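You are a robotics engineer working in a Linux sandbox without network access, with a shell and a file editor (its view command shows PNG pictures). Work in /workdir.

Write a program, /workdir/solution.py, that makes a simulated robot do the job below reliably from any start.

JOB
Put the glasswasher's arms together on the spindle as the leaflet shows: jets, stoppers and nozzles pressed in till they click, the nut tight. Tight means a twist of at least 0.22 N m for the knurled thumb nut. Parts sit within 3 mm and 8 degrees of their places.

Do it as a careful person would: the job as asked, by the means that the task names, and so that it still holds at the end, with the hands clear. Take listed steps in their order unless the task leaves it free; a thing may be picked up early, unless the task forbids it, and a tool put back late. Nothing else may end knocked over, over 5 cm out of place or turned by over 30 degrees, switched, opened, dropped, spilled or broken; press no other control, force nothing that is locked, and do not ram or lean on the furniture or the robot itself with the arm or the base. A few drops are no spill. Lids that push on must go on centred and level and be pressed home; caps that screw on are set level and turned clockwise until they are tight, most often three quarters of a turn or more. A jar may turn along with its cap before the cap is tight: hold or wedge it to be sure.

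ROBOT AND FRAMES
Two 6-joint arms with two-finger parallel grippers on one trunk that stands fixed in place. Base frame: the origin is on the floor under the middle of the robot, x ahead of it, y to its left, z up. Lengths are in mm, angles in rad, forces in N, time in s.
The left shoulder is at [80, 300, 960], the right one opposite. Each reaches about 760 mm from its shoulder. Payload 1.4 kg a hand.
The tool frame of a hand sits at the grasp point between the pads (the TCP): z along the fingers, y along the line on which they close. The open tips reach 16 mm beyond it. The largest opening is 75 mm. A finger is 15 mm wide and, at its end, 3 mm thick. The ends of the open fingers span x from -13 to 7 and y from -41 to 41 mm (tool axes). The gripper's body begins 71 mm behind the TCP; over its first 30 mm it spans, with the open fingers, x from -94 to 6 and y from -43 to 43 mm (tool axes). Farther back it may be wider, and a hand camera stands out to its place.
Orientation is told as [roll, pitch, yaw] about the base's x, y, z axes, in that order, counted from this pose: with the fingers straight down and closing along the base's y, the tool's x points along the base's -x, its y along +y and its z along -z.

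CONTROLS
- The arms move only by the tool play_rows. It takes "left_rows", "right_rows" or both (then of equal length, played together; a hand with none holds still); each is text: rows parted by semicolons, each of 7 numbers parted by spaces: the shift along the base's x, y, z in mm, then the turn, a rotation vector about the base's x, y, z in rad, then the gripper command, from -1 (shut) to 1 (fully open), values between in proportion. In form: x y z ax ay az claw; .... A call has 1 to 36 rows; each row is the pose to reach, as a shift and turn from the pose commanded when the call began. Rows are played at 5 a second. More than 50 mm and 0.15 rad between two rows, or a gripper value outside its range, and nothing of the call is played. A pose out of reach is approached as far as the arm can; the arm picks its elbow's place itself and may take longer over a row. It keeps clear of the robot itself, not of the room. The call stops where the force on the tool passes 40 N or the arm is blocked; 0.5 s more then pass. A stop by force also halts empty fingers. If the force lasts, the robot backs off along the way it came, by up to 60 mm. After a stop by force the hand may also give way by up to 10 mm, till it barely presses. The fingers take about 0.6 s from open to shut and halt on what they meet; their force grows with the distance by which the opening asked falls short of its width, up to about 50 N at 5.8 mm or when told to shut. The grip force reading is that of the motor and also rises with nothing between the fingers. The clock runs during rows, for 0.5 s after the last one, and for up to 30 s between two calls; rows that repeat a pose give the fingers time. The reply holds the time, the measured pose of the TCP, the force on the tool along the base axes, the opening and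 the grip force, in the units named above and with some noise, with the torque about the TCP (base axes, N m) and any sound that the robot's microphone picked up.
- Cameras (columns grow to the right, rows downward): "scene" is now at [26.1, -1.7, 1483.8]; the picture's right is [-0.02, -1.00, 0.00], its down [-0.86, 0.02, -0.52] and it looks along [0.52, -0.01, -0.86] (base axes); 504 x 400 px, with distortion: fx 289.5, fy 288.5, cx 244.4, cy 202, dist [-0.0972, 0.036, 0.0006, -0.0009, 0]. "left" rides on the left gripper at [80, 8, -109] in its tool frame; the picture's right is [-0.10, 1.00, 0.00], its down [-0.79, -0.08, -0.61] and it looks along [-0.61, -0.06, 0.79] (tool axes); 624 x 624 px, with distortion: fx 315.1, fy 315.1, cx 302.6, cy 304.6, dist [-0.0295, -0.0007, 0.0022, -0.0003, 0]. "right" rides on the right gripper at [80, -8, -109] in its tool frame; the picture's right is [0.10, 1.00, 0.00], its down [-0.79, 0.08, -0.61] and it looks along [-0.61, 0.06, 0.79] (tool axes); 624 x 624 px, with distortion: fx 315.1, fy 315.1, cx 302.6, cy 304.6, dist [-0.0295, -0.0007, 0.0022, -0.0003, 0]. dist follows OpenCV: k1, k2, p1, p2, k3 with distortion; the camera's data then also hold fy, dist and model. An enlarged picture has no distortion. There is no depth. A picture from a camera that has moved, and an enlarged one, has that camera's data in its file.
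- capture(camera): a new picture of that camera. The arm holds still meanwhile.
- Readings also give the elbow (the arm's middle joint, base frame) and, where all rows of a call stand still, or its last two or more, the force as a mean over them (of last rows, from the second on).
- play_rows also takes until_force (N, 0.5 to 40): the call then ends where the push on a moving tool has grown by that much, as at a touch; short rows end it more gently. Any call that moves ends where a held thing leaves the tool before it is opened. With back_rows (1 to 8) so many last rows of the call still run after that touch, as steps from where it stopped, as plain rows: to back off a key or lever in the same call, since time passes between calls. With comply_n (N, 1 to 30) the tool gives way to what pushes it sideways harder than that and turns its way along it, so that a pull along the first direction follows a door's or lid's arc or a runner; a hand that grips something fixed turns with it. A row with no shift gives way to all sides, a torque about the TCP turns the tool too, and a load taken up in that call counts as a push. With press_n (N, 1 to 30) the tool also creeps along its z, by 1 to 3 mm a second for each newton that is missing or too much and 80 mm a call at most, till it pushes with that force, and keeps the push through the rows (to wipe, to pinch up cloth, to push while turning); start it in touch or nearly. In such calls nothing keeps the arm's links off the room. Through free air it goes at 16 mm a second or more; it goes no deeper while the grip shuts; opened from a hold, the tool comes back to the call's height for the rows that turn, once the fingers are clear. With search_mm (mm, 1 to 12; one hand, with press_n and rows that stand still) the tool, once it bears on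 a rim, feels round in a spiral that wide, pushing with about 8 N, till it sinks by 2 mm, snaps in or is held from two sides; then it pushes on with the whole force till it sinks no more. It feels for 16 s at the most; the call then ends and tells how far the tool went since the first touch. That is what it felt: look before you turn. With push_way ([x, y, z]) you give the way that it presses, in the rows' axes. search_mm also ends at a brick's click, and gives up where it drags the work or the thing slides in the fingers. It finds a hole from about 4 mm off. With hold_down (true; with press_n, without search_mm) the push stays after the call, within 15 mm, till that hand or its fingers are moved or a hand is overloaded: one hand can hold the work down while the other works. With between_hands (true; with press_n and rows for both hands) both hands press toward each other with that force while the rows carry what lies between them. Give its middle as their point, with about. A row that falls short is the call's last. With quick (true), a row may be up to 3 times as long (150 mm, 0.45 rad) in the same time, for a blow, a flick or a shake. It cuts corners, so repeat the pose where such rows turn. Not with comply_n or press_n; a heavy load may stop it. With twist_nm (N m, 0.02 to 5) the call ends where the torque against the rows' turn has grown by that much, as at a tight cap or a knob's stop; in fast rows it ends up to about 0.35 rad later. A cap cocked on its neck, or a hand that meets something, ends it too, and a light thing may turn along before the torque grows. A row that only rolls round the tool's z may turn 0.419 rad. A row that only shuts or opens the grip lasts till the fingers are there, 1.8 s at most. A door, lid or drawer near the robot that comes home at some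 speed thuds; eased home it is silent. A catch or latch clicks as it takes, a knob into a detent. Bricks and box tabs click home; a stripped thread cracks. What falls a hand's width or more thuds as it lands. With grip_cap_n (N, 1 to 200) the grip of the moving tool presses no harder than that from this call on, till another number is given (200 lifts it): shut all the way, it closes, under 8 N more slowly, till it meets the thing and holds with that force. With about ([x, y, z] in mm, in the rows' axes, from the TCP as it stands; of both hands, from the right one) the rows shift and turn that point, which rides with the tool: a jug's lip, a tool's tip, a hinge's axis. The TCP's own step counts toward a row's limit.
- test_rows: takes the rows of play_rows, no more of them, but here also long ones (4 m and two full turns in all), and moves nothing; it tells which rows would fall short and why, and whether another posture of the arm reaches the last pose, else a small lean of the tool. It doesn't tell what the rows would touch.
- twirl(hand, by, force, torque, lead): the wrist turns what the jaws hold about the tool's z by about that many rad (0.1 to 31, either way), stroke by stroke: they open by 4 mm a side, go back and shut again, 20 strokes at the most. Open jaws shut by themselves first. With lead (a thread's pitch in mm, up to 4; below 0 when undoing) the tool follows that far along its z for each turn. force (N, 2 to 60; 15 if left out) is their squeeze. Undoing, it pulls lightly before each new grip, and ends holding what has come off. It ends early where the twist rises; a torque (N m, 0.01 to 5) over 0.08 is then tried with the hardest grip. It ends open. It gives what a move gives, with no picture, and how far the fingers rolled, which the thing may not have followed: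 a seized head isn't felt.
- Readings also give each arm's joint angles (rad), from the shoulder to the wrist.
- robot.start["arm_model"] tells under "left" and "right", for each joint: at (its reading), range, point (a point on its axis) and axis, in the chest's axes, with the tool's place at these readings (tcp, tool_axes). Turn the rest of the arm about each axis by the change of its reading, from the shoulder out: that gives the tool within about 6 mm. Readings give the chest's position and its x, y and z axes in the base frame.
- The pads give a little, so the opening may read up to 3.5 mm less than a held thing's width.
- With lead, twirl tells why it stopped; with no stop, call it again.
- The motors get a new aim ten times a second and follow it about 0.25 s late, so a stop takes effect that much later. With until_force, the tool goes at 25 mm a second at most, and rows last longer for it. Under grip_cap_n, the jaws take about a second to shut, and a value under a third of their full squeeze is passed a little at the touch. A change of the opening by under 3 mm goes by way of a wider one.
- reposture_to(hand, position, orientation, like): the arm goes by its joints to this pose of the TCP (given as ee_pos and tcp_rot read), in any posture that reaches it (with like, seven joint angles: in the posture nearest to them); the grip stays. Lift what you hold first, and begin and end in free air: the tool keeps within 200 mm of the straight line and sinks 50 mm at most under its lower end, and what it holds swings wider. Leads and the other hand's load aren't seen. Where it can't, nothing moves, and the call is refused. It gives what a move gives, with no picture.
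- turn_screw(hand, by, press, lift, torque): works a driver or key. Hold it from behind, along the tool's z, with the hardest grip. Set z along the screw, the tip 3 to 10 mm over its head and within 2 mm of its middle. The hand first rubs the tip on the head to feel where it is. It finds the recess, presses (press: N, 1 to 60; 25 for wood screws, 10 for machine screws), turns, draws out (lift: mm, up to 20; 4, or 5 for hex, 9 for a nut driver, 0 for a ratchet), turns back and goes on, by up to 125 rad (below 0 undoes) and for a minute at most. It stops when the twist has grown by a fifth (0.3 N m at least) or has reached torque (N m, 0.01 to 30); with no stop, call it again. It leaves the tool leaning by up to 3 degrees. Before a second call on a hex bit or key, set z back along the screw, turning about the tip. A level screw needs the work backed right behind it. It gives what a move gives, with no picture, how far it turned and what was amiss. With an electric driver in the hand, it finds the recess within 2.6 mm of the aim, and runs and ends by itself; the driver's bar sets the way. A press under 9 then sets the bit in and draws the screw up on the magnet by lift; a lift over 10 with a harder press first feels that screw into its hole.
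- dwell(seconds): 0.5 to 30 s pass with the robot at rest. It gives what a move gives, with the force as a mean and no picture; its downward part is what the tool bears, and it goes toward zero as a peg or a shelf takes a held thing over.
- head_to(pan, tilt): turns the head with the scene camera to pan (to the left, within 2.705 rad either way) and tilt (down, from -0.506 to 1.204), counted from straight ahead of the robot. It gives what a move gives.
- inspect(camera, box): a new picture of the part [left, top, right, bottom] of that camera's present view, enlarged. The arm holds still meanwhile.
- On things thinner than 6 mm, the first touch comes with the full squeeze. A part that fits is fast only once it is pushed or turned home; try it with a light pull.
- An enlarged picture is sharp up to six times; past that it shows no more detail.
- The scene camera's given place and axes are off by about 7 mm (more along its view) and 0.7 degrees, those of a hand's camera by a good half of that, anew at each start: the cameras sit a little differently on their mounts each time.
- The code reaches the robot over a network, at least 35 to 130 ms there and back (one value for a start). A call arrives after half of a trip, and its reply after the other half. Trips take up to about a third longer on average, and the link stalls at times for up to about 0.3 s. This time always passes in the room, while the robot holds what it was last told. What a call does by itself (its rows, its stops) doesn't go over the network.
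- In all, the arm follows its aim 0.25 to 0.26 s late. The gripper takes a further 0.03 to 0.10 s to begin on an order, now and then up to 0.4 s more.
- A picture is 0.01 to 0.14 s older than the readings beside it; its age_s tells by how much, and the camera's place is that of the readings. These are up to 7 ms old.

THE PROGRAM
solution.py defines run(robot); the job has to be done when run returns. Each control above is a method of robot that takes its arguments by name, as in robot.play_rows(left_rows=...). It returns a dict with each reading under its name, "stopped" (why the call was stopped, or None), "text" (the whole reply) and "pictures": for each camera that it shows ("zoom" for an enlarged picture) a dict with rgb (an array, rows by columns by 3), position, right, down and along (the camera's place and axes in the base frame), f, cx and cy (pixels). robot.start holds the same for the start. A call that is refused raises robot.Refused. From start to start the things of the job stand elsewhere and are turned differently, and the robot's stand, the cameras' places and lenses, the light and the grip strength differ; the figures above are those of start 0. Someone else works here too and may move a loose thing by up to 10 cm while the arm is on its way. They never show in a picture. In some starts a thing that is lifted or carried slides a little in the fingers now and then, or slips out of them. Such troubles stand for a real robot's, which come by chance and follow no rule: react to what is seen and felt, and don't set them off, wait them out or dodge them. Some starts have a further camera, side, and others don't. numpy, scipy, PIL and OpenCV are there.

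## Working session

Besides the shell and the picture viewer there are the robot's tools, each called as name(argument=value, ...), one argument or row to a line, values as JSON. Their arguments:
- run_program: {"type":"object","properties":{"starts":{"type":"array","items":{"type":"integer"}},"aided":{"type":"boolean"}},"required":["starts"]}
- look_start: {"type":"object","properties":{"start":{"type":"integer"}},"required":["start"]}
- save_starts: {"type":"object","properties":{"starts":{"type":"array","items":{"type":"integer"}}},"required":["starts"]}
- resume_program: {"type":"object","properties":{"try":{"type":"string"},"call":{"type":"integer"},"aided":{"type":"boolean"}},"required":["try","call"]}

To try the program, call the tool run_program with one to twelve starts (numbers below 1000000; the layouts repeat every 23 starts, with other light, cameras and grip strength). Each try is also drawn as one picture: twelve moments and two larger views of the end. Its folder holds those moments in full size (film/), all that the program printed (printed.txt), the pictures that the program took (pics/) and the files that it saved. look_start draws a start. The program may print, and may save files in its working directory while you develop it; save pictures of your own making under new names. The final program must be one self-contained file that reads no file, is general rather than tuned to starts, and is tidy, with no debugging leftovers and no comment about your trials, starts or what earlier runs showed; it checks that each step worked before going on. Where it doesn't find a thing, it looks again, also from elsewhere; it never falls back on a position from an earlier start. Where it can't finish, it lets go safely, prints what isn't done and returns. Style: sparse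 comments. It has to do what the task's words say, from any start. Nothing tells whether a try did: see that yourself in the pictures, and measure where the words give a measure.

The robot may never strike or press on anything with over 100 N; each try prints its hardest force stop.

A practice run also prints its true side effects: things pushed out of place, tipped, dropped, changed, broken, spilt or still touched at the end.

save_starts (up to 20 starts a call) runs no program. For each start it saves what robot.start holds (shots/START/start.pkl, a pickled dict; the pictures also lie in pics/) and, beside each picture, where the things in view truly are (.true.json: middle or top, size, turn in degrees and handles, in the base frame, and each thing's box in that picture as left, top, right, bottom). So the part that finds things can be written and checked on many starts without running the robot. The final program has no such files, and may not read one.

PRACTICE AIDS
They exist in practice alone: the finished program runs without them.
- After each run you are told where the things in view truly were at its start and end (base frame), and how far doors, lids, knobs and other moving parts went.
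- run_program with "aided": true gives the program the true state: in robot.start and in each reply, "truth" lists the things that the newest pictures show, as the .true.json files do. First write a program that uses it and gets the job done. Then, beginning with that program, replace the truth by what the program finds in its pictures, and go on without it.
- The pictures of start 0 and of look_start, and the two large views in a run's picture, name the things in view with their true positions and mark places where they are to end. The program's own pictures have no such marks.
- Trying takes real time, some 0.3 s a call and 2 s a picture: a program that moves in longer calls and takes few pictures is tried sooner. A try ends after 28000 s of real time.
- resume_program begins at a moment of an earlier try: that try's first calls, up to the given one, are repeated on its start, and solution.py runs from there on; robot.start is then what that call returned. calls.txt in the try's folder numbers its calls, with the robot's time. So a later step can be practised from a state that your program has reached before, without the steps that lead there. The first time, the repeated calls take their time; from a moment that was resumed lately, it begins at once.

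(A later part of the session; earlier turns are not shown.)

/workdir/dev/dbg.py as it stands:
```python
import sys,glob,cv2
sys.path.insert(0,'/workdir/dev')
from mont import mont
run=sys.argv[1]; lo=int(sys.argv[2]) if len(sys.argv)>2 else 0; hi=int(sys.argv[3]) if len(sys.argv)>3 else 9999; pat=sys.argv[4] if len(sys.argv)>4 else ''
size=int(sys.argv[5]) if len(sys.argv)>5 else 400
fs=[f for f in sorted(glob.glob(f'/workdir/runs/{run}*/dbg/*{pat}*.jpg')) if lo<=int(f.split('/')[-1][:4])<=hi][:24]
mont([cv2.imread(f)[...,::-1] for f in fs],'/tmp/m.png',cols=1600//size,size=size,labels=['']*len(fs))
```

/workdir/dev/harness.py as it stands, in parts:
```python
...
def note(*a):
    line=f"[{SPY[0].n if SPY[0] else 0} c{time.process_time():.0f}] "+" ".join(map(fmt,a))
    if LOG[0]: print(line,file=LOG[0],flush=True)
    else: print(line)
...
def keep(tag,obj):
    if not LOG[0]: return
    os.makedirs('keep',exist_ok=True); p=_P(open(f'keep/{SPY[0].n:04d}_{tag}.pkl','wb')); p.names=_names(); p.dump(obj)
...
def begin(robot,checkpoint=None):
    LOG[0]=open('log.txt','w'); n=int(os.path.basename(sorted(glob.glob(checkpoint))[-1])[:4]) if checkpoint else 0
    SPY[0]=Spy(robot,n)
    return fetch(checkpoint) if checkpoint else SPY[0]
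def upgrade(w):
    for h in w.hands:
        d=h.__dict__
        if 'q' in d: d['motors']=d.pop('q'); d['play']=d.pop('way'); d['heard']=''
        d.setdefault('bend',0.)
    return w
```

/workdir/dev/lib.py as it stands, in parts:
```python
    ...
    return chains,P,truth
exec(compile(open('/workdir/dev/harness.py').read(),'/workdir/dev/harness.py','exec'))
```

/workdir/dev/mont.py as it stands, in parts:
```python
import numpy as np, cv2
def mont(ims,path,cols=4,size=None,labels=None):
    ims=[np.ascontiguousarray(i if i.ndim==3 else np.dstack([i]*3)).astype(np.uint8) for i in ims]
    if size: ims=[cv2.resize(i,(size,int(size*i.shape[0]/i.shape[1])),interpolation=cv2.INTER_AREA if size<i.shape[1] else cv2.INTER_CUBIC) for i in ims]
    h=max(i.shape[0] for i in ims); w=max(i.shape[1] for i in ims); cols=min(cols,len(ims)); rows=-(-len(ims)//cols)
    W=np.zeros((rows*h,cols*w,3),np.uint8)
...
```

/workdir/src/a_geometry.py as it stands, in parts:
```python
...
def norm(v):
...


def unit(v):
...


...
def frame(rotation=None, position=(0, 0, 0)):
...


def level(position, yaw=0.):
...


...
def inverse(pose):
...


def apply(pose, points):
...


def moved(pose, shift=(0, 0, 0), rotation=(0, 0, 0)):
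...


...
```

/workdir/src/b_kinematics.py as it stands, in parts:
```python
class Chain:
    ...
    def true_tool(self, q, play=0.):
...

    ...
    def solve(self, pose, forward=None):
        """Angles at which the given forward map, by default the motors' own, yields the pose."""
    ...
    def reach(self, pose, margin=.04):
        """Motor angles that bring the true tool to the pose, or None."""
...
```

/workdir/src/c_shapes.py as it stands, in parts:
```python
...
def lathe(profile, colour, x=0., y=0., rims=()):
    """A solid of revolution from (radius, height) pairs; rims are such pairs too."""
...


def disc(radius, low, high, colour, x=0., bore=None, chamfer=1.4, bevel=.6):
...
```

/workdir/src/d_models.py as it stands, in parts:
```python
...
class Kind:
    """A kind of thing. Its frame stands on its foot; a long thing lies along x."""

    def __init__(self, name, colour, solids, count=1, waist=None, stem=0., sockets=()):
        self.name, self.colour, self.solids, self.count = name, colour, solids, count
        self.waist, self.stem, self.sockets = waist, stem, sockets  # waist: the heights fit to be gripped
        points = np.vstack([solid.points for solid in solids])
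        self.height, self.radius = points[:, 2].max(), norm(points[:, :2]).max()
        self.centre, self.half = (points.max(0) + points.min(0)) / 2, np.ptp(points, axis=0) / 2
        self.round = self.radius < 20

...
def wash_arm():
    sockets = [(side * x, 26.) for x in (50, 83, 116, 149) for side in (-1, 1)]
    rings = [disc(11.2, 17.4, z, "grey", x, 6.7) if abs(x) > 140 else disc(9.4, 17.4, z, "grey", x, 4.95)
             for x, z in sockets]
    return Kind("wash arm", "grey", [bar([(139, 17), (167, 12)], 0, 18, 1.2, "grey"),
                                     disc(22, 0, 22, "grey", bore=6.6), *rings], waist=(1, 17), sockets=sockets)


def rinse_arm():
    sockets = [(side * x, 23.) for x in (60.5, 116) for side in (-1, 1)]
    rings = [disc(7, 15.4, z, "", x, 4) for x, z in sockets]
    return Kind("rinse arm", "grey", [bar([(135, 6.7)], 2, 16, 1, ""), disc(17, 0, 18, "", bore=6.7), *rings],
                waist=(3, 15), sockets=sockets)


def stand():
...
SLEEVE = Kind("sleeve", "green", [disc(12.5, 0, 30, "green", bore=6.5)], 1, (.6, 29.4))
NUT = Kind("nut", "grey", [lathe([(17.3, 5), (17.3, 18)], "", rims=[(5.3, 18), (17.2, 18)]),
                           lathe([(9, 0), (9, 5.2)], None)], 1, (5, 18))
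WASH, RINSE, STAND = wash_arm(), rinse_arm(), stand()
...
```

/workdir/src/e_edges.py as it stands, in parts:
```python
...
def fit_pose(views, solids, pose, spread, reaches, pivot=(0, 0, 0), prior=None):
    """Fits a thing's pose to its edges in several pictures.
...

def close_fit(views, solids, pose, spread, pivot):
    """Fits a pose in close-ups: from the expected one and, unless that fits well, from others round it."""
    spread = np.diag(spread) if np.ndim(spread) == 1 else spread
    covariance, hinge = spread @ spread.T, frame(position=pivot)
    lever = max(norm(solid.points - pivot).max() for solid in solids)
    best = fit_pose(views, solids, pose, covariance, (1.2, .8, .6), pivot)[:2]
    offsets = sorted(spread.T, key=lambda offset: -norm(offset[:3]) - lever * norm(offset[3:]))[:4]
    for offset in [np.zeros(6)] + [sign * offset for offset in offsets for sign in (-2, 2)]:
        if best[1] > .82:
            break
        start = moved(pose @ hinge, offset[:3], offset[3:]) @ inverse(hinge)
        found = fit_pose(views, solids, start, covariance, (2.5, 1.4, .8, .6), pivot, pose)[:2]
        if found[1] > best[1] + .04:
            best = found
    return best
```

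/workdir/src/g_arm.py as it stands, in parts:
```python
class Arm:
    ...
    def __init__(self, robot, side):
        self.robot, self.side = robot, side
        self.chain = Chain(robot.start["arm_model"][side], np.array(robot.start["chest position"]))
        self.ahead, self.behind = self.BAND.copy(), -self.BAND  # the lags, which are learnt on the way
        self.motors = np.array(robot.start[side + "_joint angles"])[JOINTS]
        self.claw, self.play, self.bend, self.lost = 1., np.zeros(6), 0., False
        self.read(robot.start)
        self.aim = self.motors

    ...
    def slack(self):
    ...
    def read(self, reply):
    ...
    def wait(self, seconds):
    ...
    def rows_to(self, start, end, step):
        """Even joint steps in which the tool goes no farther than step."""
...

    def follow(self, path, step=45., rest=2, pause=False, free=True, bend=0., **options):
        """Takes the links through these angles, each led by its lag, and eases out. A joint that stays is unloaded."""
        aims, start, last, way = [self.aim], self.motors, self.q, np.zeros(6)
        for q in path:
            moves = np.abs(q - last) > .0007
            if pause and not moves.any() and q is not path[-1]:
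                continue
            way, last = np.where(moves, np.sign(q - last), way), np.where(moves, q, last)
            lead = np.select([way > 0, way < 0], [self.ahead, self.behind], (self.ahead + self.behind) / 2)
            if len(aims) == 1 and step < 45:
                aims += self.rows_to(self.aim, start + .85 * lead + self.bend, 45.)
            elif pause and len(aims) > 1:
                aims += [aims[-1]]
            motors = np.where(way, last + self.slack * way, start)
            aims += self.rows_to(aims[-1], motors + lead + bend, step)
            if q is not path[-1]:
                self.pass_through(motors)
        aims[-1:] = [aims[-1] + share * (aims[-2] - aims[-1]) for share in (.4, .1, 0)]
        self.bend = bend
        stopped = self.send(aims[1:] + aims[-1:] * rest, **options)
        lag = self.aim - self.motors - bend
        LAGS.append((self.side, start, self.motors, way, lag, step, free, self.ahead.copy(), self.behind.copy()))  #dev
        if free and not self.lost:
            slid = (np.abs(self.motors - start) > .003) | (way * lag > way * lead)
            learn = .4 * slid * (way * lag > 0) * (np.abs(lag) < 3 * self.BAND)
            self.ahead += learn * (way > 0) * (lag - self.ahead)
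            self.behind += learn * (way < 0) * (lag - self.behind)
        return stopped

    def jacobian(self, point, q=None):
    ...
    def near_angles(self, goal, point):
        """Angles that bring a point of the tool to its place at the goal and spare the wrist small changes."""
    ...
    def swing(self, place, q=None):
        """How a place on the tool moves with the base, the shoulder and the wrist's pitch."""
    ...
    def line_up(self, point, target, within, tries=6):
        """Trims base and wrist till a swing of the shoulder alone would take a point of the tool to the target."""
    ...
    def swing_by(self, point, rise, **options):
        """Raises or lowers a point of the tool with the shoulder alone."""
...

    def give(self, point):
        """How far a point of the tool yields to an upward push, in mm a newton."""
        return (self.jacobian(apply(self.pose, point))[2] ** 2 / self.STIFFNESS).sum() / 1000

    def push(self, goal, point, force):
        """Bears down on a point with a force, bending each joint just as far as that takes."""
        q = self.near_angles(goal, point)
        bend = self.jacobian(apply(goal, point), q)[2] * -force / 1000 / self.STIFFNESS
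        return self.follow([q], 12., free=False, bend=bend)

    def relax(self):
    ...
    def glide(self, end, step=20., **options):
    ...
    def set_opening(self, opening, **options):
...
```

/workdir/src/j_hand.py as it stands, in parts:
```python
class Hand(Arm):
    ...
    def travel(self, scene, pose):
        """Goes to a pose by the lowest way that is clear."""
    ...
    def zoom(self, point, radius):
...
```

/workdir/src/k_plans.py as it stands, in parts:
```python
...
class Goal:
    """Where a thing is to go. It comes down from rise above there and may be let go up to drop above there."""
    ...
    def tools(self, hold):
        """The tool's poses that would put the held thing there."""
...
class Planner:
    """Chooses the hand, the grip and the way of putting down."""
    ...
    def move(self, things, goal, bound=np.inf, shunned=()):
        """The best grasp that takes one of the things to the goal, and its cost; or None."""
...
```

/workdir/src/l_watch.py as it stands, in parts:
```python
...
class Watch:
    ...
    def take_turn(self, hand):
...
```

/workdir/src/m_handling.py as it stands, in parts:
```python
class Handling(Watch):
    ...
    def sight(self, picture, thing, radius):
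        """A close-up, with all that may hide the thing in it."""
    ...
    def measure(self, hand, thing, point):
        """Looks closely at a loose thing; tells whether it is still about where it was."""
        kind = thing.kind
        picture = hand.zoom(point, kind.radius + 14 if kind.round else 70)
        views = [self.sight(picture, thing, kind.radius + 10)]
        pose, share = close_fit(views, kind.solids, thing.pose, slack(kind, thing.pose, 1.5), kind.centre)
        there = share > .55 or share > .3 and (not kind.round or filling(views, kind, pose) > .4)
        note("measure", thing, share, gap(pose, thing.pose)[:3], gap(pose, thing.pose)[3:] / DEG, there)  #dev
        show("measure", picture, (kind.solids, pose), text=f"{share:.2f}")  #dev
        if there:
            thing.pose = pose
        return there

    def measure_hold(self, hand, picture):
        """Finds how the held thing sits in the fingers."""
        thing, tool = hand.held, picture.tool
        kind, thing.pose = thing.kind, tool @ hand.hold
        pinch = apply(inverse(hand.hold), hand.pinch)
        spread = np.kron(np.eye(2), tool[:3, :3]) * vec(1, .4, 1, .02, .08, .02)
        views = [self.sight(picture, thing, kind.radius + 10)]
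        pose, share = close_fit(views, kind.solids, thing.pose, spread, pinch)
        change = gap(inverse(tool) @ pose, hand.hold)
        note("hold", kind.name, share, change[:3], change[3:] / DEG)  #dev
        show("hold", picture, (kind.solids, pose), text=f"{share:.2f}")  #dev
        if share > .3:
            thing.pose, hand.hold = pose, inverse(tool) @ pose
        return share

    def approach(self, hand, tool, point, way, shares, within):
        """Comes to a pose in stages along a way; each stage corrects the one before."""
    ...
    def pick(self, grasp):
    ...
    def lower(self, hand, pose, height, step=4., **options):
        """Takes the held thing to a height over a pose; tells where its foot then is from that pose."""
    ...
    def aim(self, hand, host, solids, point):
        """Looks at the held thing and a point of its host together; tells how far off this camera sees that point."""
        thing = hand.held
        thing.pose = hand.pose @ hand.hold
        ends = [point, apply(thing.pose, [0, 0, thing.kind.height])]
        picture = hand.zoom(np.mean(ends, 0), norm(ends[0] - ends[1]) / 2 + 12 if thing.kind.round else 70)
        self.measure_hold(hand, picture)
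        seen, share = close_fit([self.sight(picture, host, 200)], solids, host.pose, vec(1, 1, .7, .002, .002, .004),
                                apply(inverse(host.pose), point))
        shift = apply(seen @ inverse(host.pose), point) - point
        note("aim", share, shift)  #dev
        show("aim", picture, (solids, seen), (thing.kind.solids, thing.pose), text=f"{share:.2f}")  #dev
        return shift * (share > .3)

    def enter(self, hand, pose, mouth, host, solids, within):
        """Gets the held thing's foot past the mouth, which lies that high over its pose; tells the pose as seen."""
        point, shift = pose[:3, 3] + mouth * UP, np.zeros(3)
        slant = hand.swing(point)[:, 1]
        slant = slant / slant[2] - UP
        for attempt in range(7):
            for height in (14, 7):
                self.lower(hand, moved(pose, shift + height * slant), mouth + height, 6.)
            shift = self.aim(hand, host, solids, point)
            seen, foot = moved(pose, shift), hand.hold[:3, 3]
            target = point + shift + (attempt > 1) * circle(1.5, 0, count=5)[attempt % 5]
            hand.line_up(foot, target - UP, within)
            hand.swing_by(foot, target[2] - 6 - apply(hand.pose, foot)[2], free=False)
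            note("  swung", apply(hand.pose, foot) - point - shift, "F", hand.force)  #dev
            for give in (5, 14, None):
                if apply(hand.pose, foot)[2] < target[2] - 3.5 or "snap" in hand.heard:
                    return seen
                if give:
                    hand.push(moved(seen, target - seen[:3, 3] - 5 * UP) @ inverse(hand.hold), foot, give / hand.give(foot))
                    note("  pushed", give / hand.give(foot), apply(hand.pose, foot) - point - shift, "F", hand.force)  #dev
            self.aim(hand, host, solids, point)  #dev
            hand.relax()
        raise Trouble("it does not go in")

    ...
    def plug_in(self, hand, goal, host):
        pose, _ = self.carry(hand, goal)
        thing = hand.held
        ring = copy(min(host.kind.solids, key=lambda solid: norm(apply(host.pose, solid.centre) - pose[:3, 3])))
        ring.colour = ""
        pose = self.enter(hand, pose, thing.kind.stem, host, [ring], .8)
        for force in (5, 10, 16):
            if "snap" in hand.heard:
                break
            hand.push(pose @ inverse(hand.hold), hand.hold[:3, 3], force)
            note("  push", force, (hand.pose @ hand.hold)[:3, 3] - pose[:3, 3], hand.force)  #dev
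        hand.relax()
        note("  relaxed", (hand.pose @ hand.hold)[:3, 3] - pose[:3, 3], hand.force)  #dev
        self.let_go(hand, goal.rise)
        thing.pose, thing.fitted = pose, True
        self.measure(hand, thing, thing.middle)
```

```bash
cd /workdir; python - <<'E'
import re
def sub(f,a,b,n=1):
    s=open(f).read(); assert s.count(a)>=1,(f,a); open(f,'w').write(s.replace(a,b))
sub('src/d_models.py','''NUT = Kind("nut", "grey", [lathe([(17.3, 5), (17.3, 18)], "", rims=[(5.3, 18), (17.2, 18)]),
                           lathe([(9, 0), (9, 5.2)], None)], 1, (5, 18))''','''NUT = Kind("nut", "grey", [disc(17.8, 4.3, 18, "", bore=5.1, chamfer=.8, bevel=.8), lathe([(12, 0), (12, 4.5)], None)],
           1, (5, 17.4), weight=1.3)''')
sub('src/d_models.py','stem=0., sockets=()):','stem=0., sockets=(), weight=0.):')
sub('src/d_models.py','''        self.name, self.colour, self.solids, self.count = name, colour, solids, count
''','''        self.name, self.colour, self.solids, self.count, self.weight = name, colour, solids, count, weight
''')
sub('src/d_models.py','''*rings], waist=(1, 17), sockets=sockets)''','''*rings],
                waist=(1, 17), sockets=sockets, weight=1.2)''')
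sub('src/d_models.py','waist=(3, 15), sockets=sockets)','waist=(3, 15), sockets=sockets, weight=1.8)')
sub('src/e_edges.py','''def close_fit(views, solids, pose, spread, pivot):
    """Fits a pose in close-ups: from the expected one and, unless that fits well, from others round it."""
    spread = np.diag(spread) if np.ndim(spread) == 1 else spread
    covariance, hinge = spread @ spread.T, frame(position=pivot)
    lever = max(norm(solid.points - pivot).max() for solid in solids)
    best = fit_pose(views, solids, pose, covariance, (1.2, .8, .6), pivot)[:2]
''','''def close_fit(view, solids, pose, spread, pivot, depth=1.5):
    """Fits a pose in a close-up: from the expected one and, unless that fits well, from others round it.

    The apparent size tells the distance only to within depth, so the expected pose has its say in that.
    """
    spread = np.diag(spread) if np.ndim(spread) == 1 else spread
    views, hinge, ray = [view], frame(position=pivot), unit(apply(pose, pivot) - view[0].eye)
    covariance = spread @ spread.T
    weights = np.linalg.solve(covariance[:3, :3], ray)
    covariance[:3, :3] += 2 * depth ** 2 * np.outer(ray, ray)
    lever = max(norm(solid.points - pivot).max() for solid in solids)
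    best = fit_pose(views, solids, pose, covariance, (1.2, .8, .6), pivot)[:2]
''')
sub('src/e_edges.py','''            best = found
    return best
''','''            best = found
    shift = apply(best[0], pivot) - apply(pose, pivot)
    note("    by size", shift @ weights / (ray @ weights))  #dev
    return moved(best[0], -ray * (shift @ weights) / (ray @ weights + depth ** -2)), best[1]
''')
sub('src/m_handling.py','close_fit(views, kind.solids, thing.pose, slack(kind, thing.pose, 1.5), kind.centre)','close_fit(views[0], kind.solids, thing.pose, slack(kind, thing.pose, 1.2), kind.centre)')
sub('src/m_handling.py','close_fit(views, kind.solids, thing.pose, spread, pinch)','close_fit(views[0], kind.solids, thing.pose, spread, pinch, 2.)')
sub('src/m_handling.py','close_fit([self.sight(picture, host, 200)], solids','close_fit(self.sight(picture, host, 200), solids')
# loads
sub('src/g_arm.py','''        self.claw, self.play, self.bend, self.lost = 1., np.zeros(6), 0., False
''','''        self.claw, self.play, self.bend, self.lost = 1., np.zeros(6), 0., False
        self.weight, self.spot = 0., np.zeros(3)  # what the tool carries, and where on it that and any push act
''')
sub('src/g_arm.py','pause=False, free=True, bend=0., **options):','pause=False, free=True, push=0., **options):')
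sub('src/g_arm.py','''            if len(aims) == 1 and step < 45:
                aims += self.rows_to(self.aim, start + .85 * lead + self.bend, 45.)
''','''            bend = self.bending(q) * (self.weight - push)
            if len(aims) == 1 and step < 45:
                aims += self.rows_to(self.aim, start + .85 * lead + (self.bend if push else bend), 45.)
''')
sub('src/g_arm.py','''    def give(self, point):
        """How far a point of the tool yields to an upward push, in mm a newton."""
        return (self.jacobian(apply(self.pose, point))[2] ** 2 / self.STIFFNESS).sum() / 1000

    def push(self, goal, point, force):
        """Bears down on a point with a force, bending each joint just as far as that takes."""
        q = self.near_angles(goal, point)
        bend = self.jacobian(apply(goal, point), q)[2] * -force / 1000 / self.STIFFNESS
        return self.follow([q], 12., free=False, bend=bend)
''','''    def bending(self, q):
        """How far each joint yields to a newton that pushes the spot up."""
        return self.jacobian(apply(self.chain.true_tool(q), self.spot), q)[2] / self.STIFFNESS / 1000

    def give(self):
        """How far the spot then yields."""
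        return 1000 * self.bending(self.q) ** 2 @ self.STIFFNESS

    def push(self, goal, force):
        """Bears down with a force, bending each joint just as far as that takes."""
        return self.follow([self.near_angles(goal, self.spot)], 12., free=False, push=force)
''')
sub('src/m_handling.py','@ inverse(hand.hold), foot, give / hand.give(foot))','@ inverse(hand.hold), give / hand.give())')
sub('src/m_handling.py','note("  pushed", give / hand.give(foot)','note("  pushed", give / hand.give()')
sub('src/m_handling.py','hand.push(pose @ inverse(hand.hold), hand.hold[:3, 3], force)','hand.push(pose @ inverse(hand.hold), force)')
sub('dev/harness.py',"d.setdefault('bend',0.)","d.setdefault('bend',0.); d.setdefault('weight',0.); d.setdefault('spot',np.zeros(3))")
E
cat > solution.py <<'E'
exec(open('/workdir/dev/lib.py').read())
def truth(name):
    for t in getattr(SPY[0],'truth',[]):
        if name in t['name']: return {k:v for k,v in t.items() if k not in('name','box','size','boxes')}
def run(robot):
    w=upgrade(begin(robot,'/workdir/runs/026_start0/keep/0290_step.pkl'))
    S=w.stand.pose
    try:
        g=Goal([S@level([0,0,120])],32,0,True)
        hand=w.hands[0]; nut=w.scene.of(NUT)[0]
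        P=Planner(w.hands,w.scene); P.LEANS=vec(38)*DEG
        gr,c=P.move([nut],g); hand=gr.hand
        w.pick(gr); hand.weight=NUT.weight; hand.spot=hand.hold[:3,3]
        T=[t for t in g.tools(hand.hold) if abs(np.arctan2(-t[0,1],t[1,1])-75*DEG)<.05][0]
        hand.travel(w.scene,moved(T,32*UP))
        pose=moved(T@hand.hold,10*UP); point=pose[:3,3].copy()
        slant = hand.swing(point)[:, 1]; slant = slant / slant[2] - UP
        for height in (14, 7): w.lower(hand, moved(pose, height * slant), height, 6.)
        shift=w.aim(hand,w.stand,STAND.solids[3:5],point); note(truth('nut'))
        foot=hand.hold[:3,3]; target=point+shift
        hand.line_up(foot,target-UP,.8)
        hand.swing_by(foot,target[2]-6-apply(hand.pose,foot)[2],free=False)
        note('swung',apply(hand.pose,foot)-target,hand.force,hand.heard)
        seen=moved(pose,shift)
        for F in (1,3):
            hand.push(moved(seen,-4*UP)@inverse(hand.hold),F)
            note('pushed',F,apply(hand.pose,foot)-target,hand.force,hand.heard)
            w.aim(hand,w.stand,STAND.solids[3:5],point); note(truth('nut'))
        keep('nut2',(w,hand,seen))
        centre=target*[1,1,0]
        tool0=moved(seen,(apply(hand.pose,foot)-target)[2]*UP)@inverse(hand.hold)
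        for a0,a1 in ((0,-35),(-35,-70),(-70,-105)):
            path=[hand.chain.reach(level(centre,a*DEG)@level(-centre)@tool0,-.02) for a in np.linspace(a0,a1,5)[1:]]
            hand.follow(path,45.,free=False,push=3)
            note('turned',a1,apply(hand.pose,foot)-target,hand.pose,hand.force,hand.torque,hand.heard)
            w.aim(hand,w.stand,STAND.solids[3:5],point); note(truth('nut'))
        keep('nut3',(w,hand,seen))
        hand.follow([hand.q],12.,free=False,push=-3)
        note('pulled',apply(hand.pose,foot)-target,hand.force)
        w.aim(hand,w.stand,STAND.solids[3:5],point); note(truth('nut'))
    except Exception: note(traceback.format_exc())
E
```

```text
(no output)
```

resume_program(
  try="026_start0",
  call=290,
  aided=true,
)

```text
start 0: the program ran to its end; ended at 654 s after 33 calls; force stops 0; side effects: none; picture: runs/028_start0/film.png
truly, at the start (base frame, mm): plastic wash arm middle [500.0, 148.0, 753.0], turned 8.0 degrees; spacer sleeve middle [442.0, 440.0, 755.0], turned -74.0 degrees; steel rinse arm middle [630.0, 358.0, 751.0], turned 77.0 degrees; bearing bush middle [511.0, 372.0, 746.0], turned -94.0 degrees; bearing bush middle [513.0, 267.0, 746.0], turned 79.0 degrees; knurled thumb nut middle [637.0, -158.0, 749.0], turned -1.0 degrees; yellow wash jet middle [621.0, -502.0, 751.0], turned -176.0 degrees; blue wash jet middle [364.0, -14.0, 751.0], turned -28.0 degrees; blue wash jet middle [359.0, -335.0, 751.0], turned 13.0 degrees; blue wash jet middle [500.0, -256.0, 751.0], turned -88.0 degrees; blue wash jet middle [386.0, -474.0, 751.0], turned 69.0 degrees; yellow wash jet middle [639.0, -398.0, 751.0], turned -26.0 degrees; end stopper middle [456.0, -219.0, 749.0],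 turned 151.0 degrees; end stopper middle [482.0, -534.0, 749.0], turned 93.0 degrees; red rinse nozzle middle [381.0, -75.0, 751.0], turned -131.0 degrees; red rinse nozzle middle [340.0, -251.0, 751.0], turned -149.0 degrees
truly, at the end (base frame, mm): plastic wash arm middle [544.0, -50.0, 785.0], turned 90.0 degrees; spacer sleeve middle [545.0, -50.0, 809.0], turned -119.0 degrees; steel rinse arm middle [545.0, -50.0, 836.0], turned 0.0 degrees; bearing bush middle [546.0, -50.0, 848.0], turned -138.0 degrees; bearing bush middle [545.0, -50.0, 766.0], turned 47.0 degrees; knurled thumb nut middle [632.0, -159.0, 749.0], turned -1.0 degrees; blue wash jet middle [544.0, -100.0, 801.0], turned -44.0 degrees; blue wash jet middle [500.0, -256.0, 751.0], turned -88.0 degrees; blue wash jet middle [544.0, 0.0, 801.0], turned 116.0 degrees; end stopper middle [456.0, -219.0, 749.0], turned 151.0 degrees; end stopper middle [544.0, -199.0, 800.0], turned 137.0 degrees; red rinse nozzle middle [381.0, -75.0, 751.0], turned -131.0 degrees; red rinse nozzle middle [340.0, -251.0, 751.0], turned -149.0 degrees; leaflet middle [794.0, -73.0, 873.0], turned -91.0 degrees; jet holder middle [520.0, -370.0, 750.0], turned -90.0 degrees
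```

```bash
cd /workdir; cat runs/028_start0/log.txt | cut -c1-200; python dev/dbg.py 028 0 9999 'aim' 400
```

```text
[290 c2] pick right nut@[ 636.6 -152.1  740.4] yaw-0.0 tilt0.2 T[ 629.8 -153.9  763.4] h15 l38 open 49.60 lift [ 0.  0. 40.]
[294 c2]     by size -1.02
[294 c2] measure nut@[ 636.6 -152.1  740.4] yaw-0.0 tilt0.2 0.85 [-0.42  0.01  0.06] [ 0.07 -0.26  0.  ] True
[295 c3]   stage 0.55 [ 1.33 -0.35  2.43]
[296 c3]   stage 0.20 [ 0.37 -0.18  1.84]
[297 c3]   stage 0 [-1.05 -0.6  -1.04]
[298 c3]   at grasp [-0.43 -0.44 -0.5 ] [-0.    0.19  0.13]
[299 c3]     by size 0.00
[299 c3] measure nut@[ 636.1 -152.1  740.4] yaw-0.0 tilt0.5 0.00 [0. 0. 0.] [0. 0. 0.] False
[300 c3]   closed 33.40 50.60 width 35.60
[301 c3]   reply play_rows {'stopped': 'stopped in row 11 (right hand): the held thing left the tool; the commanded pose is now the measured one', 'stopped in row 11 (right hand)': 'the held thing lef
[302 c4]     by size 1.22
[302 c4] hold nut 0.48 [1.39 0.08 1.83] [-0.42 -2.06  0.34]
[306 c4]   lower 14 [ 4.61  3.21 19.82] [ 0.85 -1.21 -0.13] F [0.07 0.14 0.99]
[307 c4]   lower 7 [ 4.47  2.17 10.98] [ 0.8  -1.08 -0.23] F [ 3.33  1.35 -0.09]
[308 c5]     by size 0.96
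[308 c5] hold nut 0.36 [-0.16  0.01  0.19] [-0.01 -0.2   0.02]
[308 c5]     by size 0.39
[308 c5] aim 0.97 [-0.48  0.76  0.43]
[308 c5] {'centre': [632.0, -159.0, 749.0], 'yaw': -1.0, 'tilt': 0, 'foot_top_z': [740.0, 759.0]}
[308 c5]     line_up [0.36 0.   4.68] height 11.49
[309 c5]     line_up [0.36 0.   2.24] height 11.39
[310 c5]     line_up [0.36 0.   2.15] height 10.67
[311 c5]     line_up [0.36 0.   2.02] height 11.43
[312 c5]     line_up [ 0.35  0.   -1.2 ] height 10.29
[313 c5]     line_up [0.33 0.   1.22] height 11.50
[314 c5]     line_up [0.33 0.   1.19] height 11.54
[315 c5] swung [ 1.5   0.2  -4.22] [-3.4 -1.5 -1. ] 
[316 c5] pushed 1 [ 2.12  0.44 -4.88] [5.49 1.72 0.5 ] 
[317 c6]     by size -1.60
[317 c6] hold nut 0.43 [-1.86 -0.01  0.58] [ 0.1  -7.08 -0.08]
[317 c6]     by size 1.04
[317 c6] aim 0.89 [-0.71  0.5  -0.05]
[317 c6] {'centre': [632.0, -159.0, 749.0], 'yaw': -1.0, 'tilt': 0, 'foot_top_z': [740.0, 759.0]}
[318 c6] pushed 3 [-1.64 -1.55 -9.13] [-5.14 -2.08 -0.24] 
[319 c7]     by size -0.36
[319 c7] hold nut 0.41 [-0.01  0.1  -0.18] [ 0.11  0.23 -0.02]
[319 c7]     by size 0.00
[319 c7] aim 0.00 [ 0. -0.  0.]
[319 c7] {'centre': [632.0, -159.0, 749.0], 'yaw': -1.0, 'tilt': 0, 'foot_top_z': [740.0, 759.0]}
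[320 c8] turned -35 [ -2.04  -3.13 -10.04] T[539.  -49.6 886.5] h40 l28 [1.46 0.6  0.96] [-0.03  0.    0.04] 
[321 c8]     by size 0.08
[321 c8] hold nut 0.35 [-0.11 -0.27 -0.02] [ 0.06  0.02 -0.06]
[321 c9]     by size 0.00
[321 c9] aim 0.00 [ 0. -0.  0.]
[321 c9] {'centre': [632.0, -159.0, 749.0], 'yaw': -1.0, 'tilt': 0, 'foot_top_z': [740.0, 759.0]}
[322 c9] turned -70 [ -5.28  -0.59 -11.4 ] T[535.3 -45.4 885.2] h5 l27 [-3.88 -2.29  2.15] [ 0.06 -0.05  0.03] 
[323 c10]     by size 0.45
[323 c10] hold nut 0.51 [ 2.15 -0.32 -1.09] [ 0.31  8.86 -0.28]
[323 c10]     by size 0.00
[323 c10] aim 0.00 [ 0. -0.  0.]
[323 c10] {'centre': [632.0, -159.0, 749.0], 'yaw': -1.0, 'tilt': 0, 'foot_top_z': [740.0, 759.0]}
[323 c10] Traceback (most recent call last):
  File "solution.py", line 34, in run
    hand.follow(path,45.,free=False,push=3)
    ~~~~~~~~~~~^^^^^^^^^^^^^^^^^^^^^^^^^^^^
  File "/workdir/src/g_arm.py", line 93, in follow
    moves = np.abs(q - last) > .0007
                   ~~^~~~~~
TypeError: unsupported operand type(s) for -: 'NoneType' and 'float'
```

View /tmp/m.png

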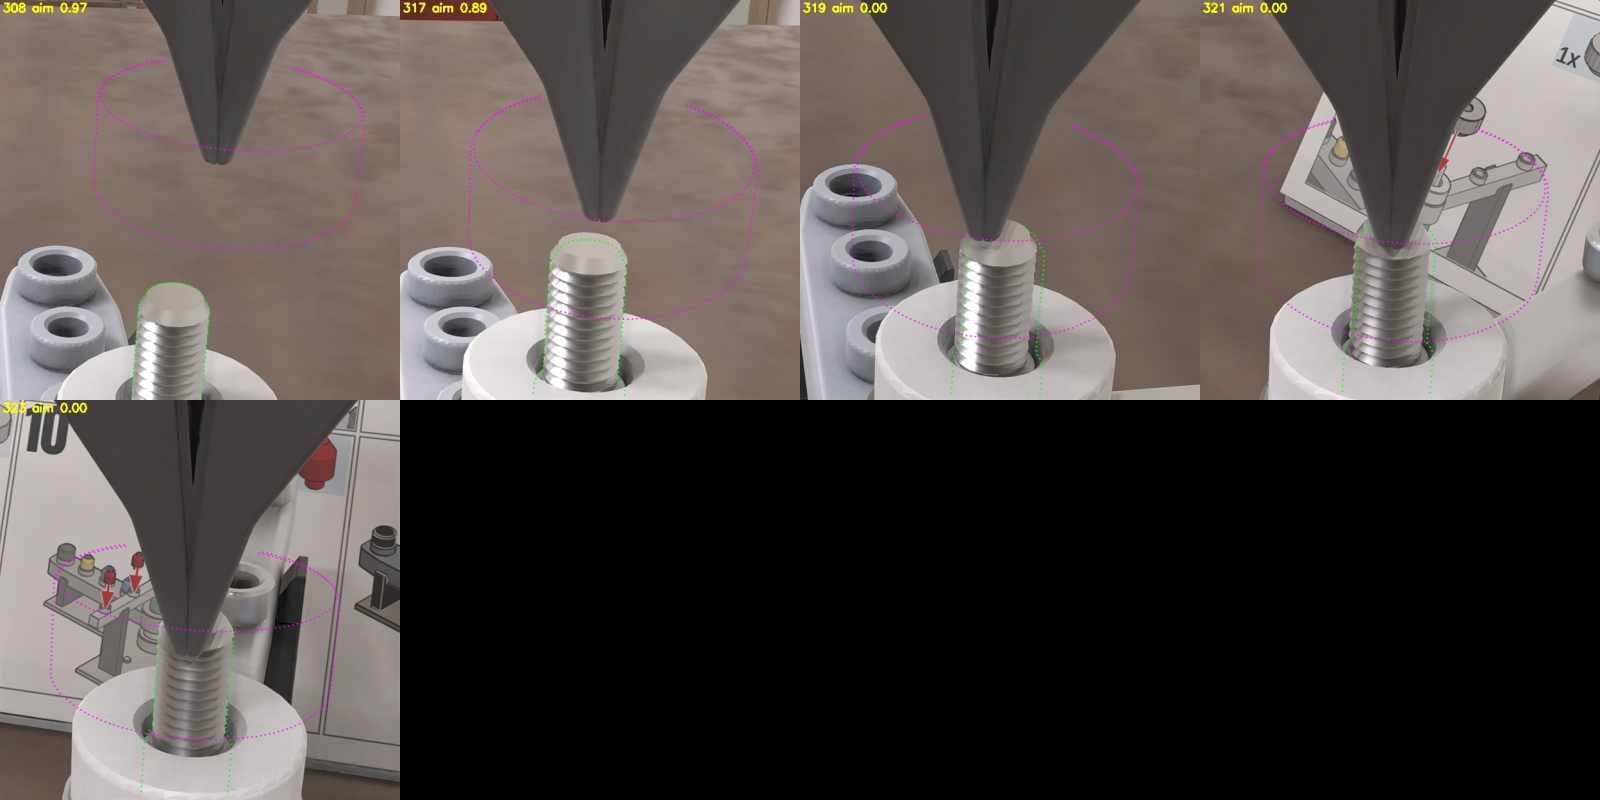

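```bash
cd /workdir; grep -n "301 c" runs/028_start0/log.txt | cut -c1-600; sed -n 1,14p runs/028_start0/calls.txt; tail -36 runs/028_start0/calls.txt | head -14; python dev/dbg.py 028 290 303 '' 530
```

```text
11:[301 c3]   reply play_rows {'stopped': 'stopped in row 11 (right hand): the held thing left the tool; the commanded pose is now the measured one', 'stopped in row 11 (right hand)': 'the held thing left the tool; the commanded pose is now the measured one'}
1 3.3 s play_rows
2 4.5 s play_rows
3 7.5 s play_rows
4 7.6 s capture
5 10.8 s play_rows
6 10.9 s capture
7 14.0 s play_rows
8 14.1 s capture
9 18.3 s play_rows
10 18.4 s capture
11 21.6 s play_rows
12 21.7 s capture
13 24.6 s play_rows
14 24.6 s capture
288 585.6 s play_rows
289 588.3 s play_rows
290 588.4 s inspect
291 595.7 s play_rows
292 596.9 s play_rows
293 602.2 s play_rows
294 602.2 s inspect
295 604.6 s play_rows
296 606.8 s play_rows
297 608.8 s play_rows
298 610.8 s play_rows
299 610.9 s inspect
300 612.3 s play_rows
301 614.9 s play_rows
```

View /tmp/m.png

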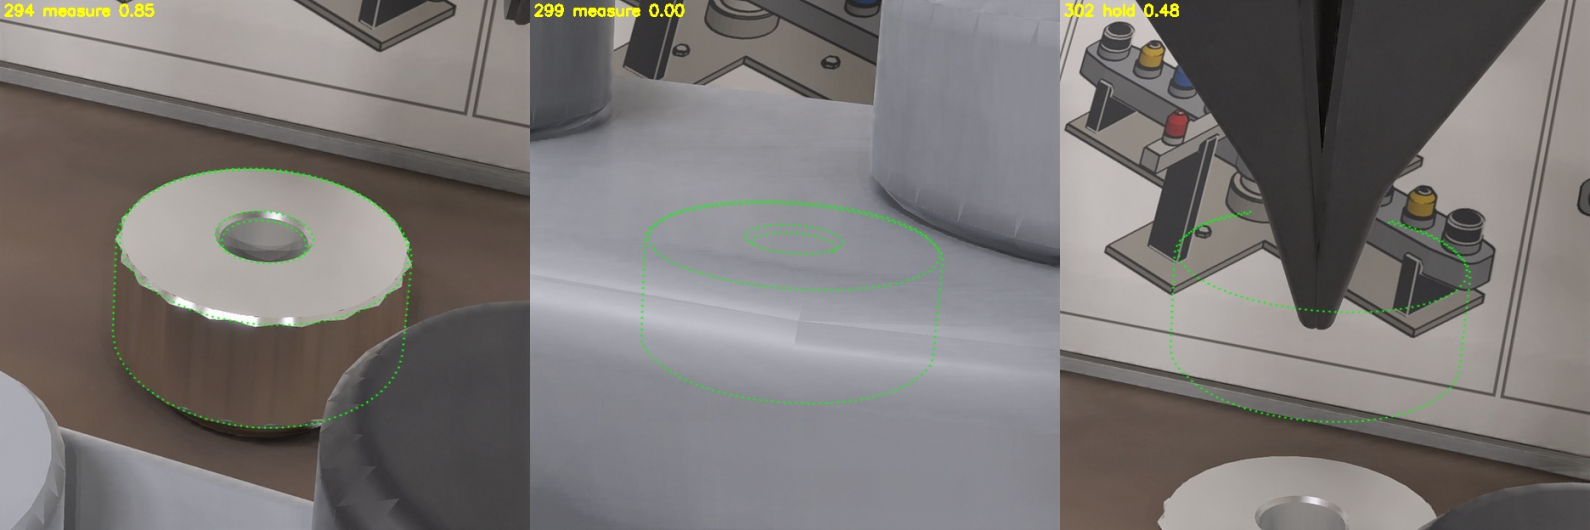

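```bash
cd /workdir
cat > solution.py <<'E'
exec(open('/workdir/dev/lib.py').read())
def truth(name):
    for t in getattr(SPY[0],'truth',[]):
        if name in t['name']: return {k:v for k,v in t.items() if k not in('name','box','size','boxes')}
def run(robot):
    w=upgrade(begin(robot,'/workdir/runs/026_start0/keep/0290_step.pkl'))
    S=w.stand.pose
    try:
        g=Goal([S@level([0,0,120])],32,0,True)
        hand=w.hands[0]; thing=w.scene.of(NUT)[0]
        P=Planner(w.hands,w.scene); P.LEANS=vec(38)*DEG
        grasp,c=P.move([thing],g); hand=grasp.hand
        w.take_turn(hand); hand.set_opening(grasp.opening)
        hand.travel(w.scene, moved(grasp.tool, grasp.lift))
        before, hand.pinch = thing.pose, grasp.pinch
        site = apply(grasp.tool, grasp.pinch)
        w.measure(hand, thing, site)
        tool = moved(grasp.tool, apply(thing.pose @ inverse(before), site) - site)
        w.approach(hand, tool, grasp.pinch, grasp.lift, (.55, .2, 0), 1.3)
        hand.set_opening(0); note('closed',hand.opening)
        hand.held, hand.width, hand.hold = thing, grasp.width, inverse(hand.pose) @ thing.pose
        hand.weight=NUT.weight; hand.spot=hand.hold[:3,3]
        keep('closed',(w,hand,tool))
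        for k in range(2):
            hand.wait(2); note('waited',hand.opening)
        hand.glide(moved(tool,20*UP),12.); note('lifted',hand.opening,hand.pose)
        for k in range(5):
            if k==2: hand.glide(moved(tool,40*UP),12.); note('lifted',hand.opening,hand.pose)
            w.measure_hold(hand, hand.zoom(apply(hand.pose, hand.pinch), 32)); note(hand.opening,truth('nut'))
            hand.wait(3)
        keep('held',(w,hand,tool))
    except Exception: note(traceback.format_exc())
E
```

```text
(no output)
```

resume_program(
  try="026_start0",
  call=290,
  aided=true,
)

```text
start 0: the program ran to its end; ended at 640 s after 22 calls; force stops 0; side effects: arm nut is still touched; picture: runs/029_start0/film.png
truly, at the start (base frame, mm): plastic wash arm middle [500.0, 148.0, 753.0], turned 8.0 degrees; spacer sleeve middle [442.0, 440.0, 755.0], turned -74.0 degrees; steel rinse arm middle [630.0, 358.0, 751.0], turned 77.0 degrees; bearing bush middle [511.0, 372.0, 746.0], turned -94.0 degrees; bearing bush middle [513.0, 267.0, 746.0], turned 79.0 degrees; knurled thumb nut middle [637.0, -158.0, 749.0], turned -1.0 degrees; yellow wash jet middle [621.0, -502.0, 751.0], turned -176.0 degrees; blue wash jet middle [364.0, -14.0, 751.0], turned -28.0 degrees; blue wash jet middle [359.0, -335.0, 751.0], turned 13.0 degrees; blue wash jet middle [500.0, -256.0, 751.0], turned -88.0 degrees; blue wash jet middle [386.0, -474.0, 751.0], turned 69.0 degrees; yellow wash jet middle [639.0, -398.0, 751.0], turned -26.0 degrees; end stopper middle [456.0, -219.0, 749.0], turned 151.0 degrees; end stopper middle [482.0, -534.0, 749.0], turned 93.0 degrees; red rinse nozzle middle [381.0, -75.0, 751.0], turned -131.0 degrees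; red rinse nozzle middle [340.0, -251.0, 751.0], turned -149.0 degrees
truly, at the end (base frame, mm): plastic wash arm middle [544.0, -50.0, 785.0], turned 90.0 degrees; spacer sleeve middle [545.0, -50.0, 809.0], turned -119.0 degrees; steel rinse arm middle [545.0, -50.0, 836.0], turned 0.0 degrees; bearing bush middle [546.0, -50.0, 848.0], turned -138.0 degrees; bearing bush middle [545.0, -50.0, 766.0], turned 47.0 degrees; knurled thumb nut middle [640.0, -158.0, 791.0], turned -1.0 degrees; yellow wash jet middle [621.0, -502.0, 751.0], turned -176.0 degrees; blue wash jet middle [544.0, -100.0, 801.0], turned -44.0 degrees; blue wash jet middle [359.0, -335.0, 751.0], turned 13.0 degrees; blue wash jet middle [500.0, -256.0, 751.0], turned -88.0 degrees; blue wash jet middle [544.0, 0.0, 801.0], turned 116.0 degrees; yellow wash jet middle [639.0, -398.0, 751.0], turned -26.0 degrees; end stopper middle [456.0, -219.0, 749.0], turned 151.0 degrees; end stopper middle [544.0, -199.0, 800.0], turned 137.0 degrees; red rinse nozzle middle [381.0, -75.0, 751.0], turned -131.0 degrees; red rinse nozzle middle [340.0, -251.0, 751.0], turned -149.0 degrees
```

```bash
cd /workdir; cat runs/029_start0/log.txt | cut -c1-200; python dev/dbg.py 029 0 9999 'hold' 400
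```

```text
[294 c2]     by size -0.95
[294 c2] measure nut@[ 636.6 -152.1  740.4] yaw-0.0 tilt0.2 0.84 [-0.3  -0.1   0.09] [ 0.07 -0.26  0.  ] True
[295 c2]   stage 0.55 [ 1.25 -0.32  2.93]
[296 c2]   stage 0.20 [0.28 0.02 0.22]
[297 c2]   stage 0 [-0.54 -0.23 -0.03]
[298 c2] closed 33.40
[299 c2] waited 33.40
[300 c2] waited 33.40
[301 c2] lifted 33.40 T[ 629.7 -154.2  780.8] h15 l38
[302 c3]     by size -0.90
[302 c3] hold nut 0.77 [ 0.24  0.08 -0.47] [ 0.02  1.4  -0.02]
[302 c3] 33.40 {'centre': [637.0, -158.0, 766.0], 'yaw': -1.0, 'tilt': 0, 'foot_top_z': [757.0, 776.0]}
[304 c4]     by size 0.45
[304 c4] hold nut 0.83 [-0.31  0.22  0.35] [ 0.04 -1.8  -0.  ]
[304 c4] 33.40 {'centre': [638.0, -157.0, 768.0], 'yaw': -1.0, 'tilt': 0, 'foot_top_z': [758.0, 777.0]}
[306 c4] lifted 33.40 T[ 630.3 -153.5  802.9] h15 l38
[307 c4]     by size -0.11
[307 c4] hold nut 0.86 [0.1  0.03 0.01] [-0.07  0.1   0.07]
[307 c4] 33.40 {'centre': [638.0, -157.0, 788.0], 'yaw': -1.0, 'tilt': 0, 'foot_top_z': [779.0, 798.0]}
[309 c4]     by size 0.20
[309 c4] hold nut 0.85 [ 0.   -0.04  0.06] [ 0.05 -0.   -0.02]
[309 c4] 33.40 {'centre': [639.0, -157.0, 789.0], 'yaw': -1.0, 'tilt': 1, 'foot_top_z': [780.0, 799.0]}
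[311 c4]     by size 0.04
[311 c4] hold nut 0.85 [0.04 0.02 0.03] [ 0.03  0.03 -0.  ]
[311 c4] 33.40 {'centre': [640.0, -157.0, 790.0], 'yaw': -1.0, 'tilt': 1, 'foot_top_z': [781.0, 800.0]}
```

View /tmp/m.png

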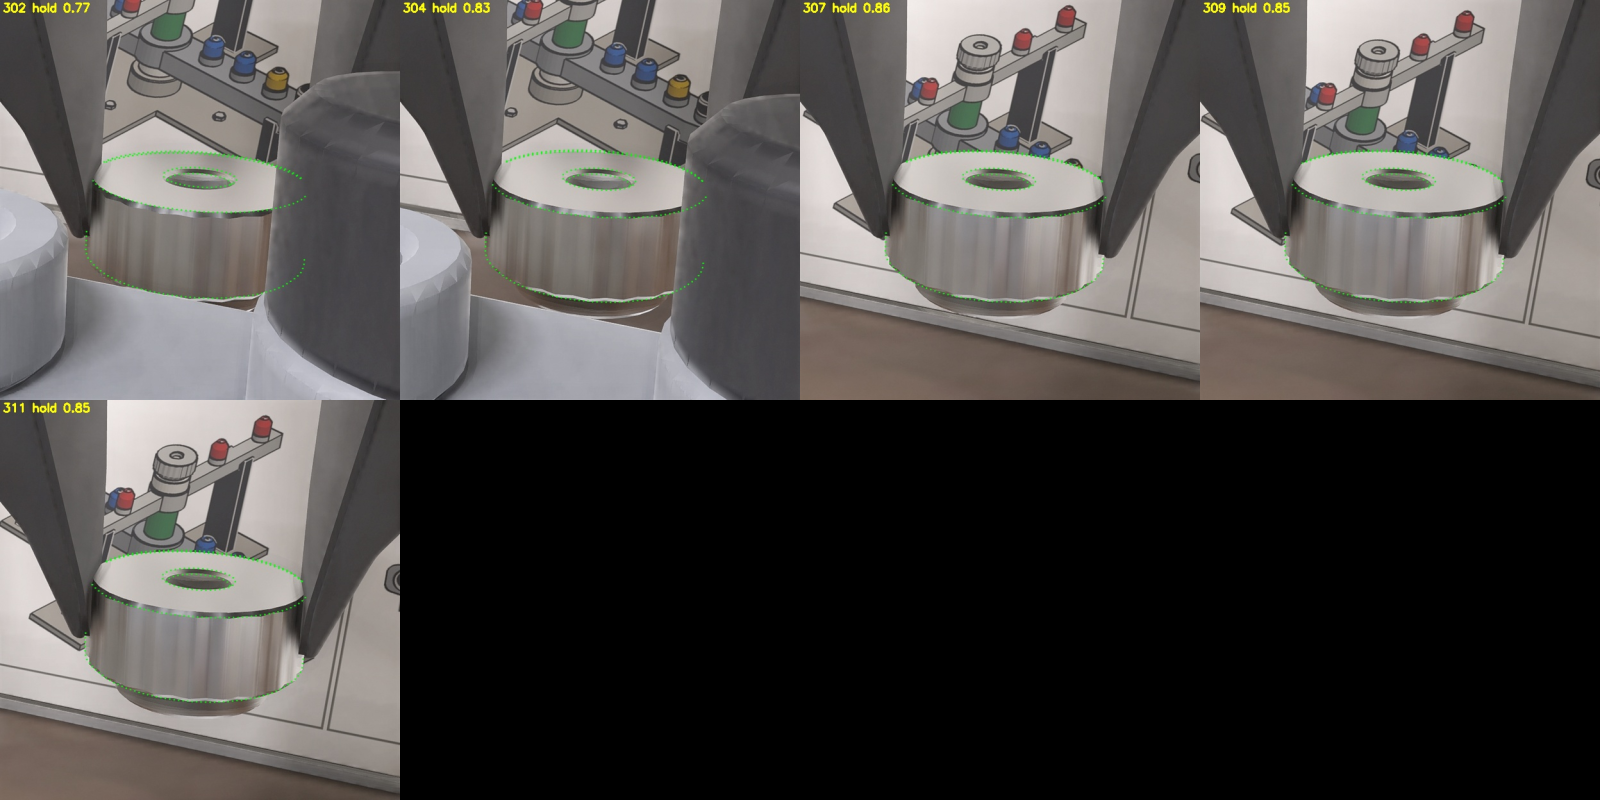

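```bash
cd /workdir; ls runs/029_start0/keep; cat > solution.py <<'E'
exec(open('/workdir/dev/lib.py').read())
def truth(name):
    for t in getattr(SPY[0],'truth',[]):
        if name in t['name']: return {k:v for k,v in t.items() if k not in('name','box','size','boxes')}
def run(robot):
    w,hand,_=begin(robot,'/workdir/runs/029_start0/keep/*held.pkl')
    S=w.stand.pose
    try:
        g=Goal([S@level([0,0,120])],32,0,True)
        T=[t for t in g.tools(hand.hold) if abs(np.arctan2(-t[0,1],t[1,1])-75*DEG)<.05][0]
        hand.travel(w.scene,moved(T,32*UP))
        pose=moved(T@hand.hold,10*UP); point=pose[:3,3].copy()
        slant = hand.swing(point)[:, 1]; slant = slant / slant[2] - UP
        for height in (14, 7): w.lower(hand, moved(pose, height * slant), height, 6.)
        shift=w.aim(hand,w.stand,STAND.solids[3:5],point); note(truth('nut'))
        foot=hand.hold[:3,3]; target=point+shift
        hand.line_up(foot,target-UP,.8)
        hand.swing_by(foot,target[2]-6-apply(hand.pose,foot)[2],free=False)
        note('swung',apply(hand.pose,foot)-target,hand.force,hand.heard)
        seen=moved(pose,shift)
        for F in (1,3):
            hand.push(moved(seen,-4*UP)@inverse(hand.hold),F)
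            note('pushed',F,apply(hand.pose,foot)-target,hand.force,hand.heard)
            w.aim(hand,w.stand,STAND.solids[3:5],point); note(truth('nut'))
        keep('nut2',(w,hand,seen))
        centre=target*[1,1,0]
        tool0=moved(seen,(apply(hand.pose,foot)-target)[2]*UP)@inverse(hand.hold)
        for a0,a1 in ((0,-35),(-35,-70),(-70,-100)):
            path=[hand.chain.reach(level(centre,a*DEG)@level(-centre)@tool0,-.02) for a in np.linspace(a0,a1,5)[1:]]
            hand.follow(path,45.,free=False,push=3)
            note('turned',a1,apply(hand.pose,foot)-target,hand.pose,hand.force,hand.torque,hand.heard)
            w.aim(hand,w.stand,STAND.solids[3:5],point); note(truth('nut'))
        keep('nut3',(w,hand,seen))
        hand.follow([hand.q],12.,free=False,push=-3)
        note('pulled',apply(hand.pose,foot)-target,hand.force)
        w.aim(hand,w.stand,STAND.solids[3:5],point); note(truth('nut'))
    except Exception: note(traceback.format_exc())
E
```

```text
0298_closed.pkl
0312_held.pkl
```

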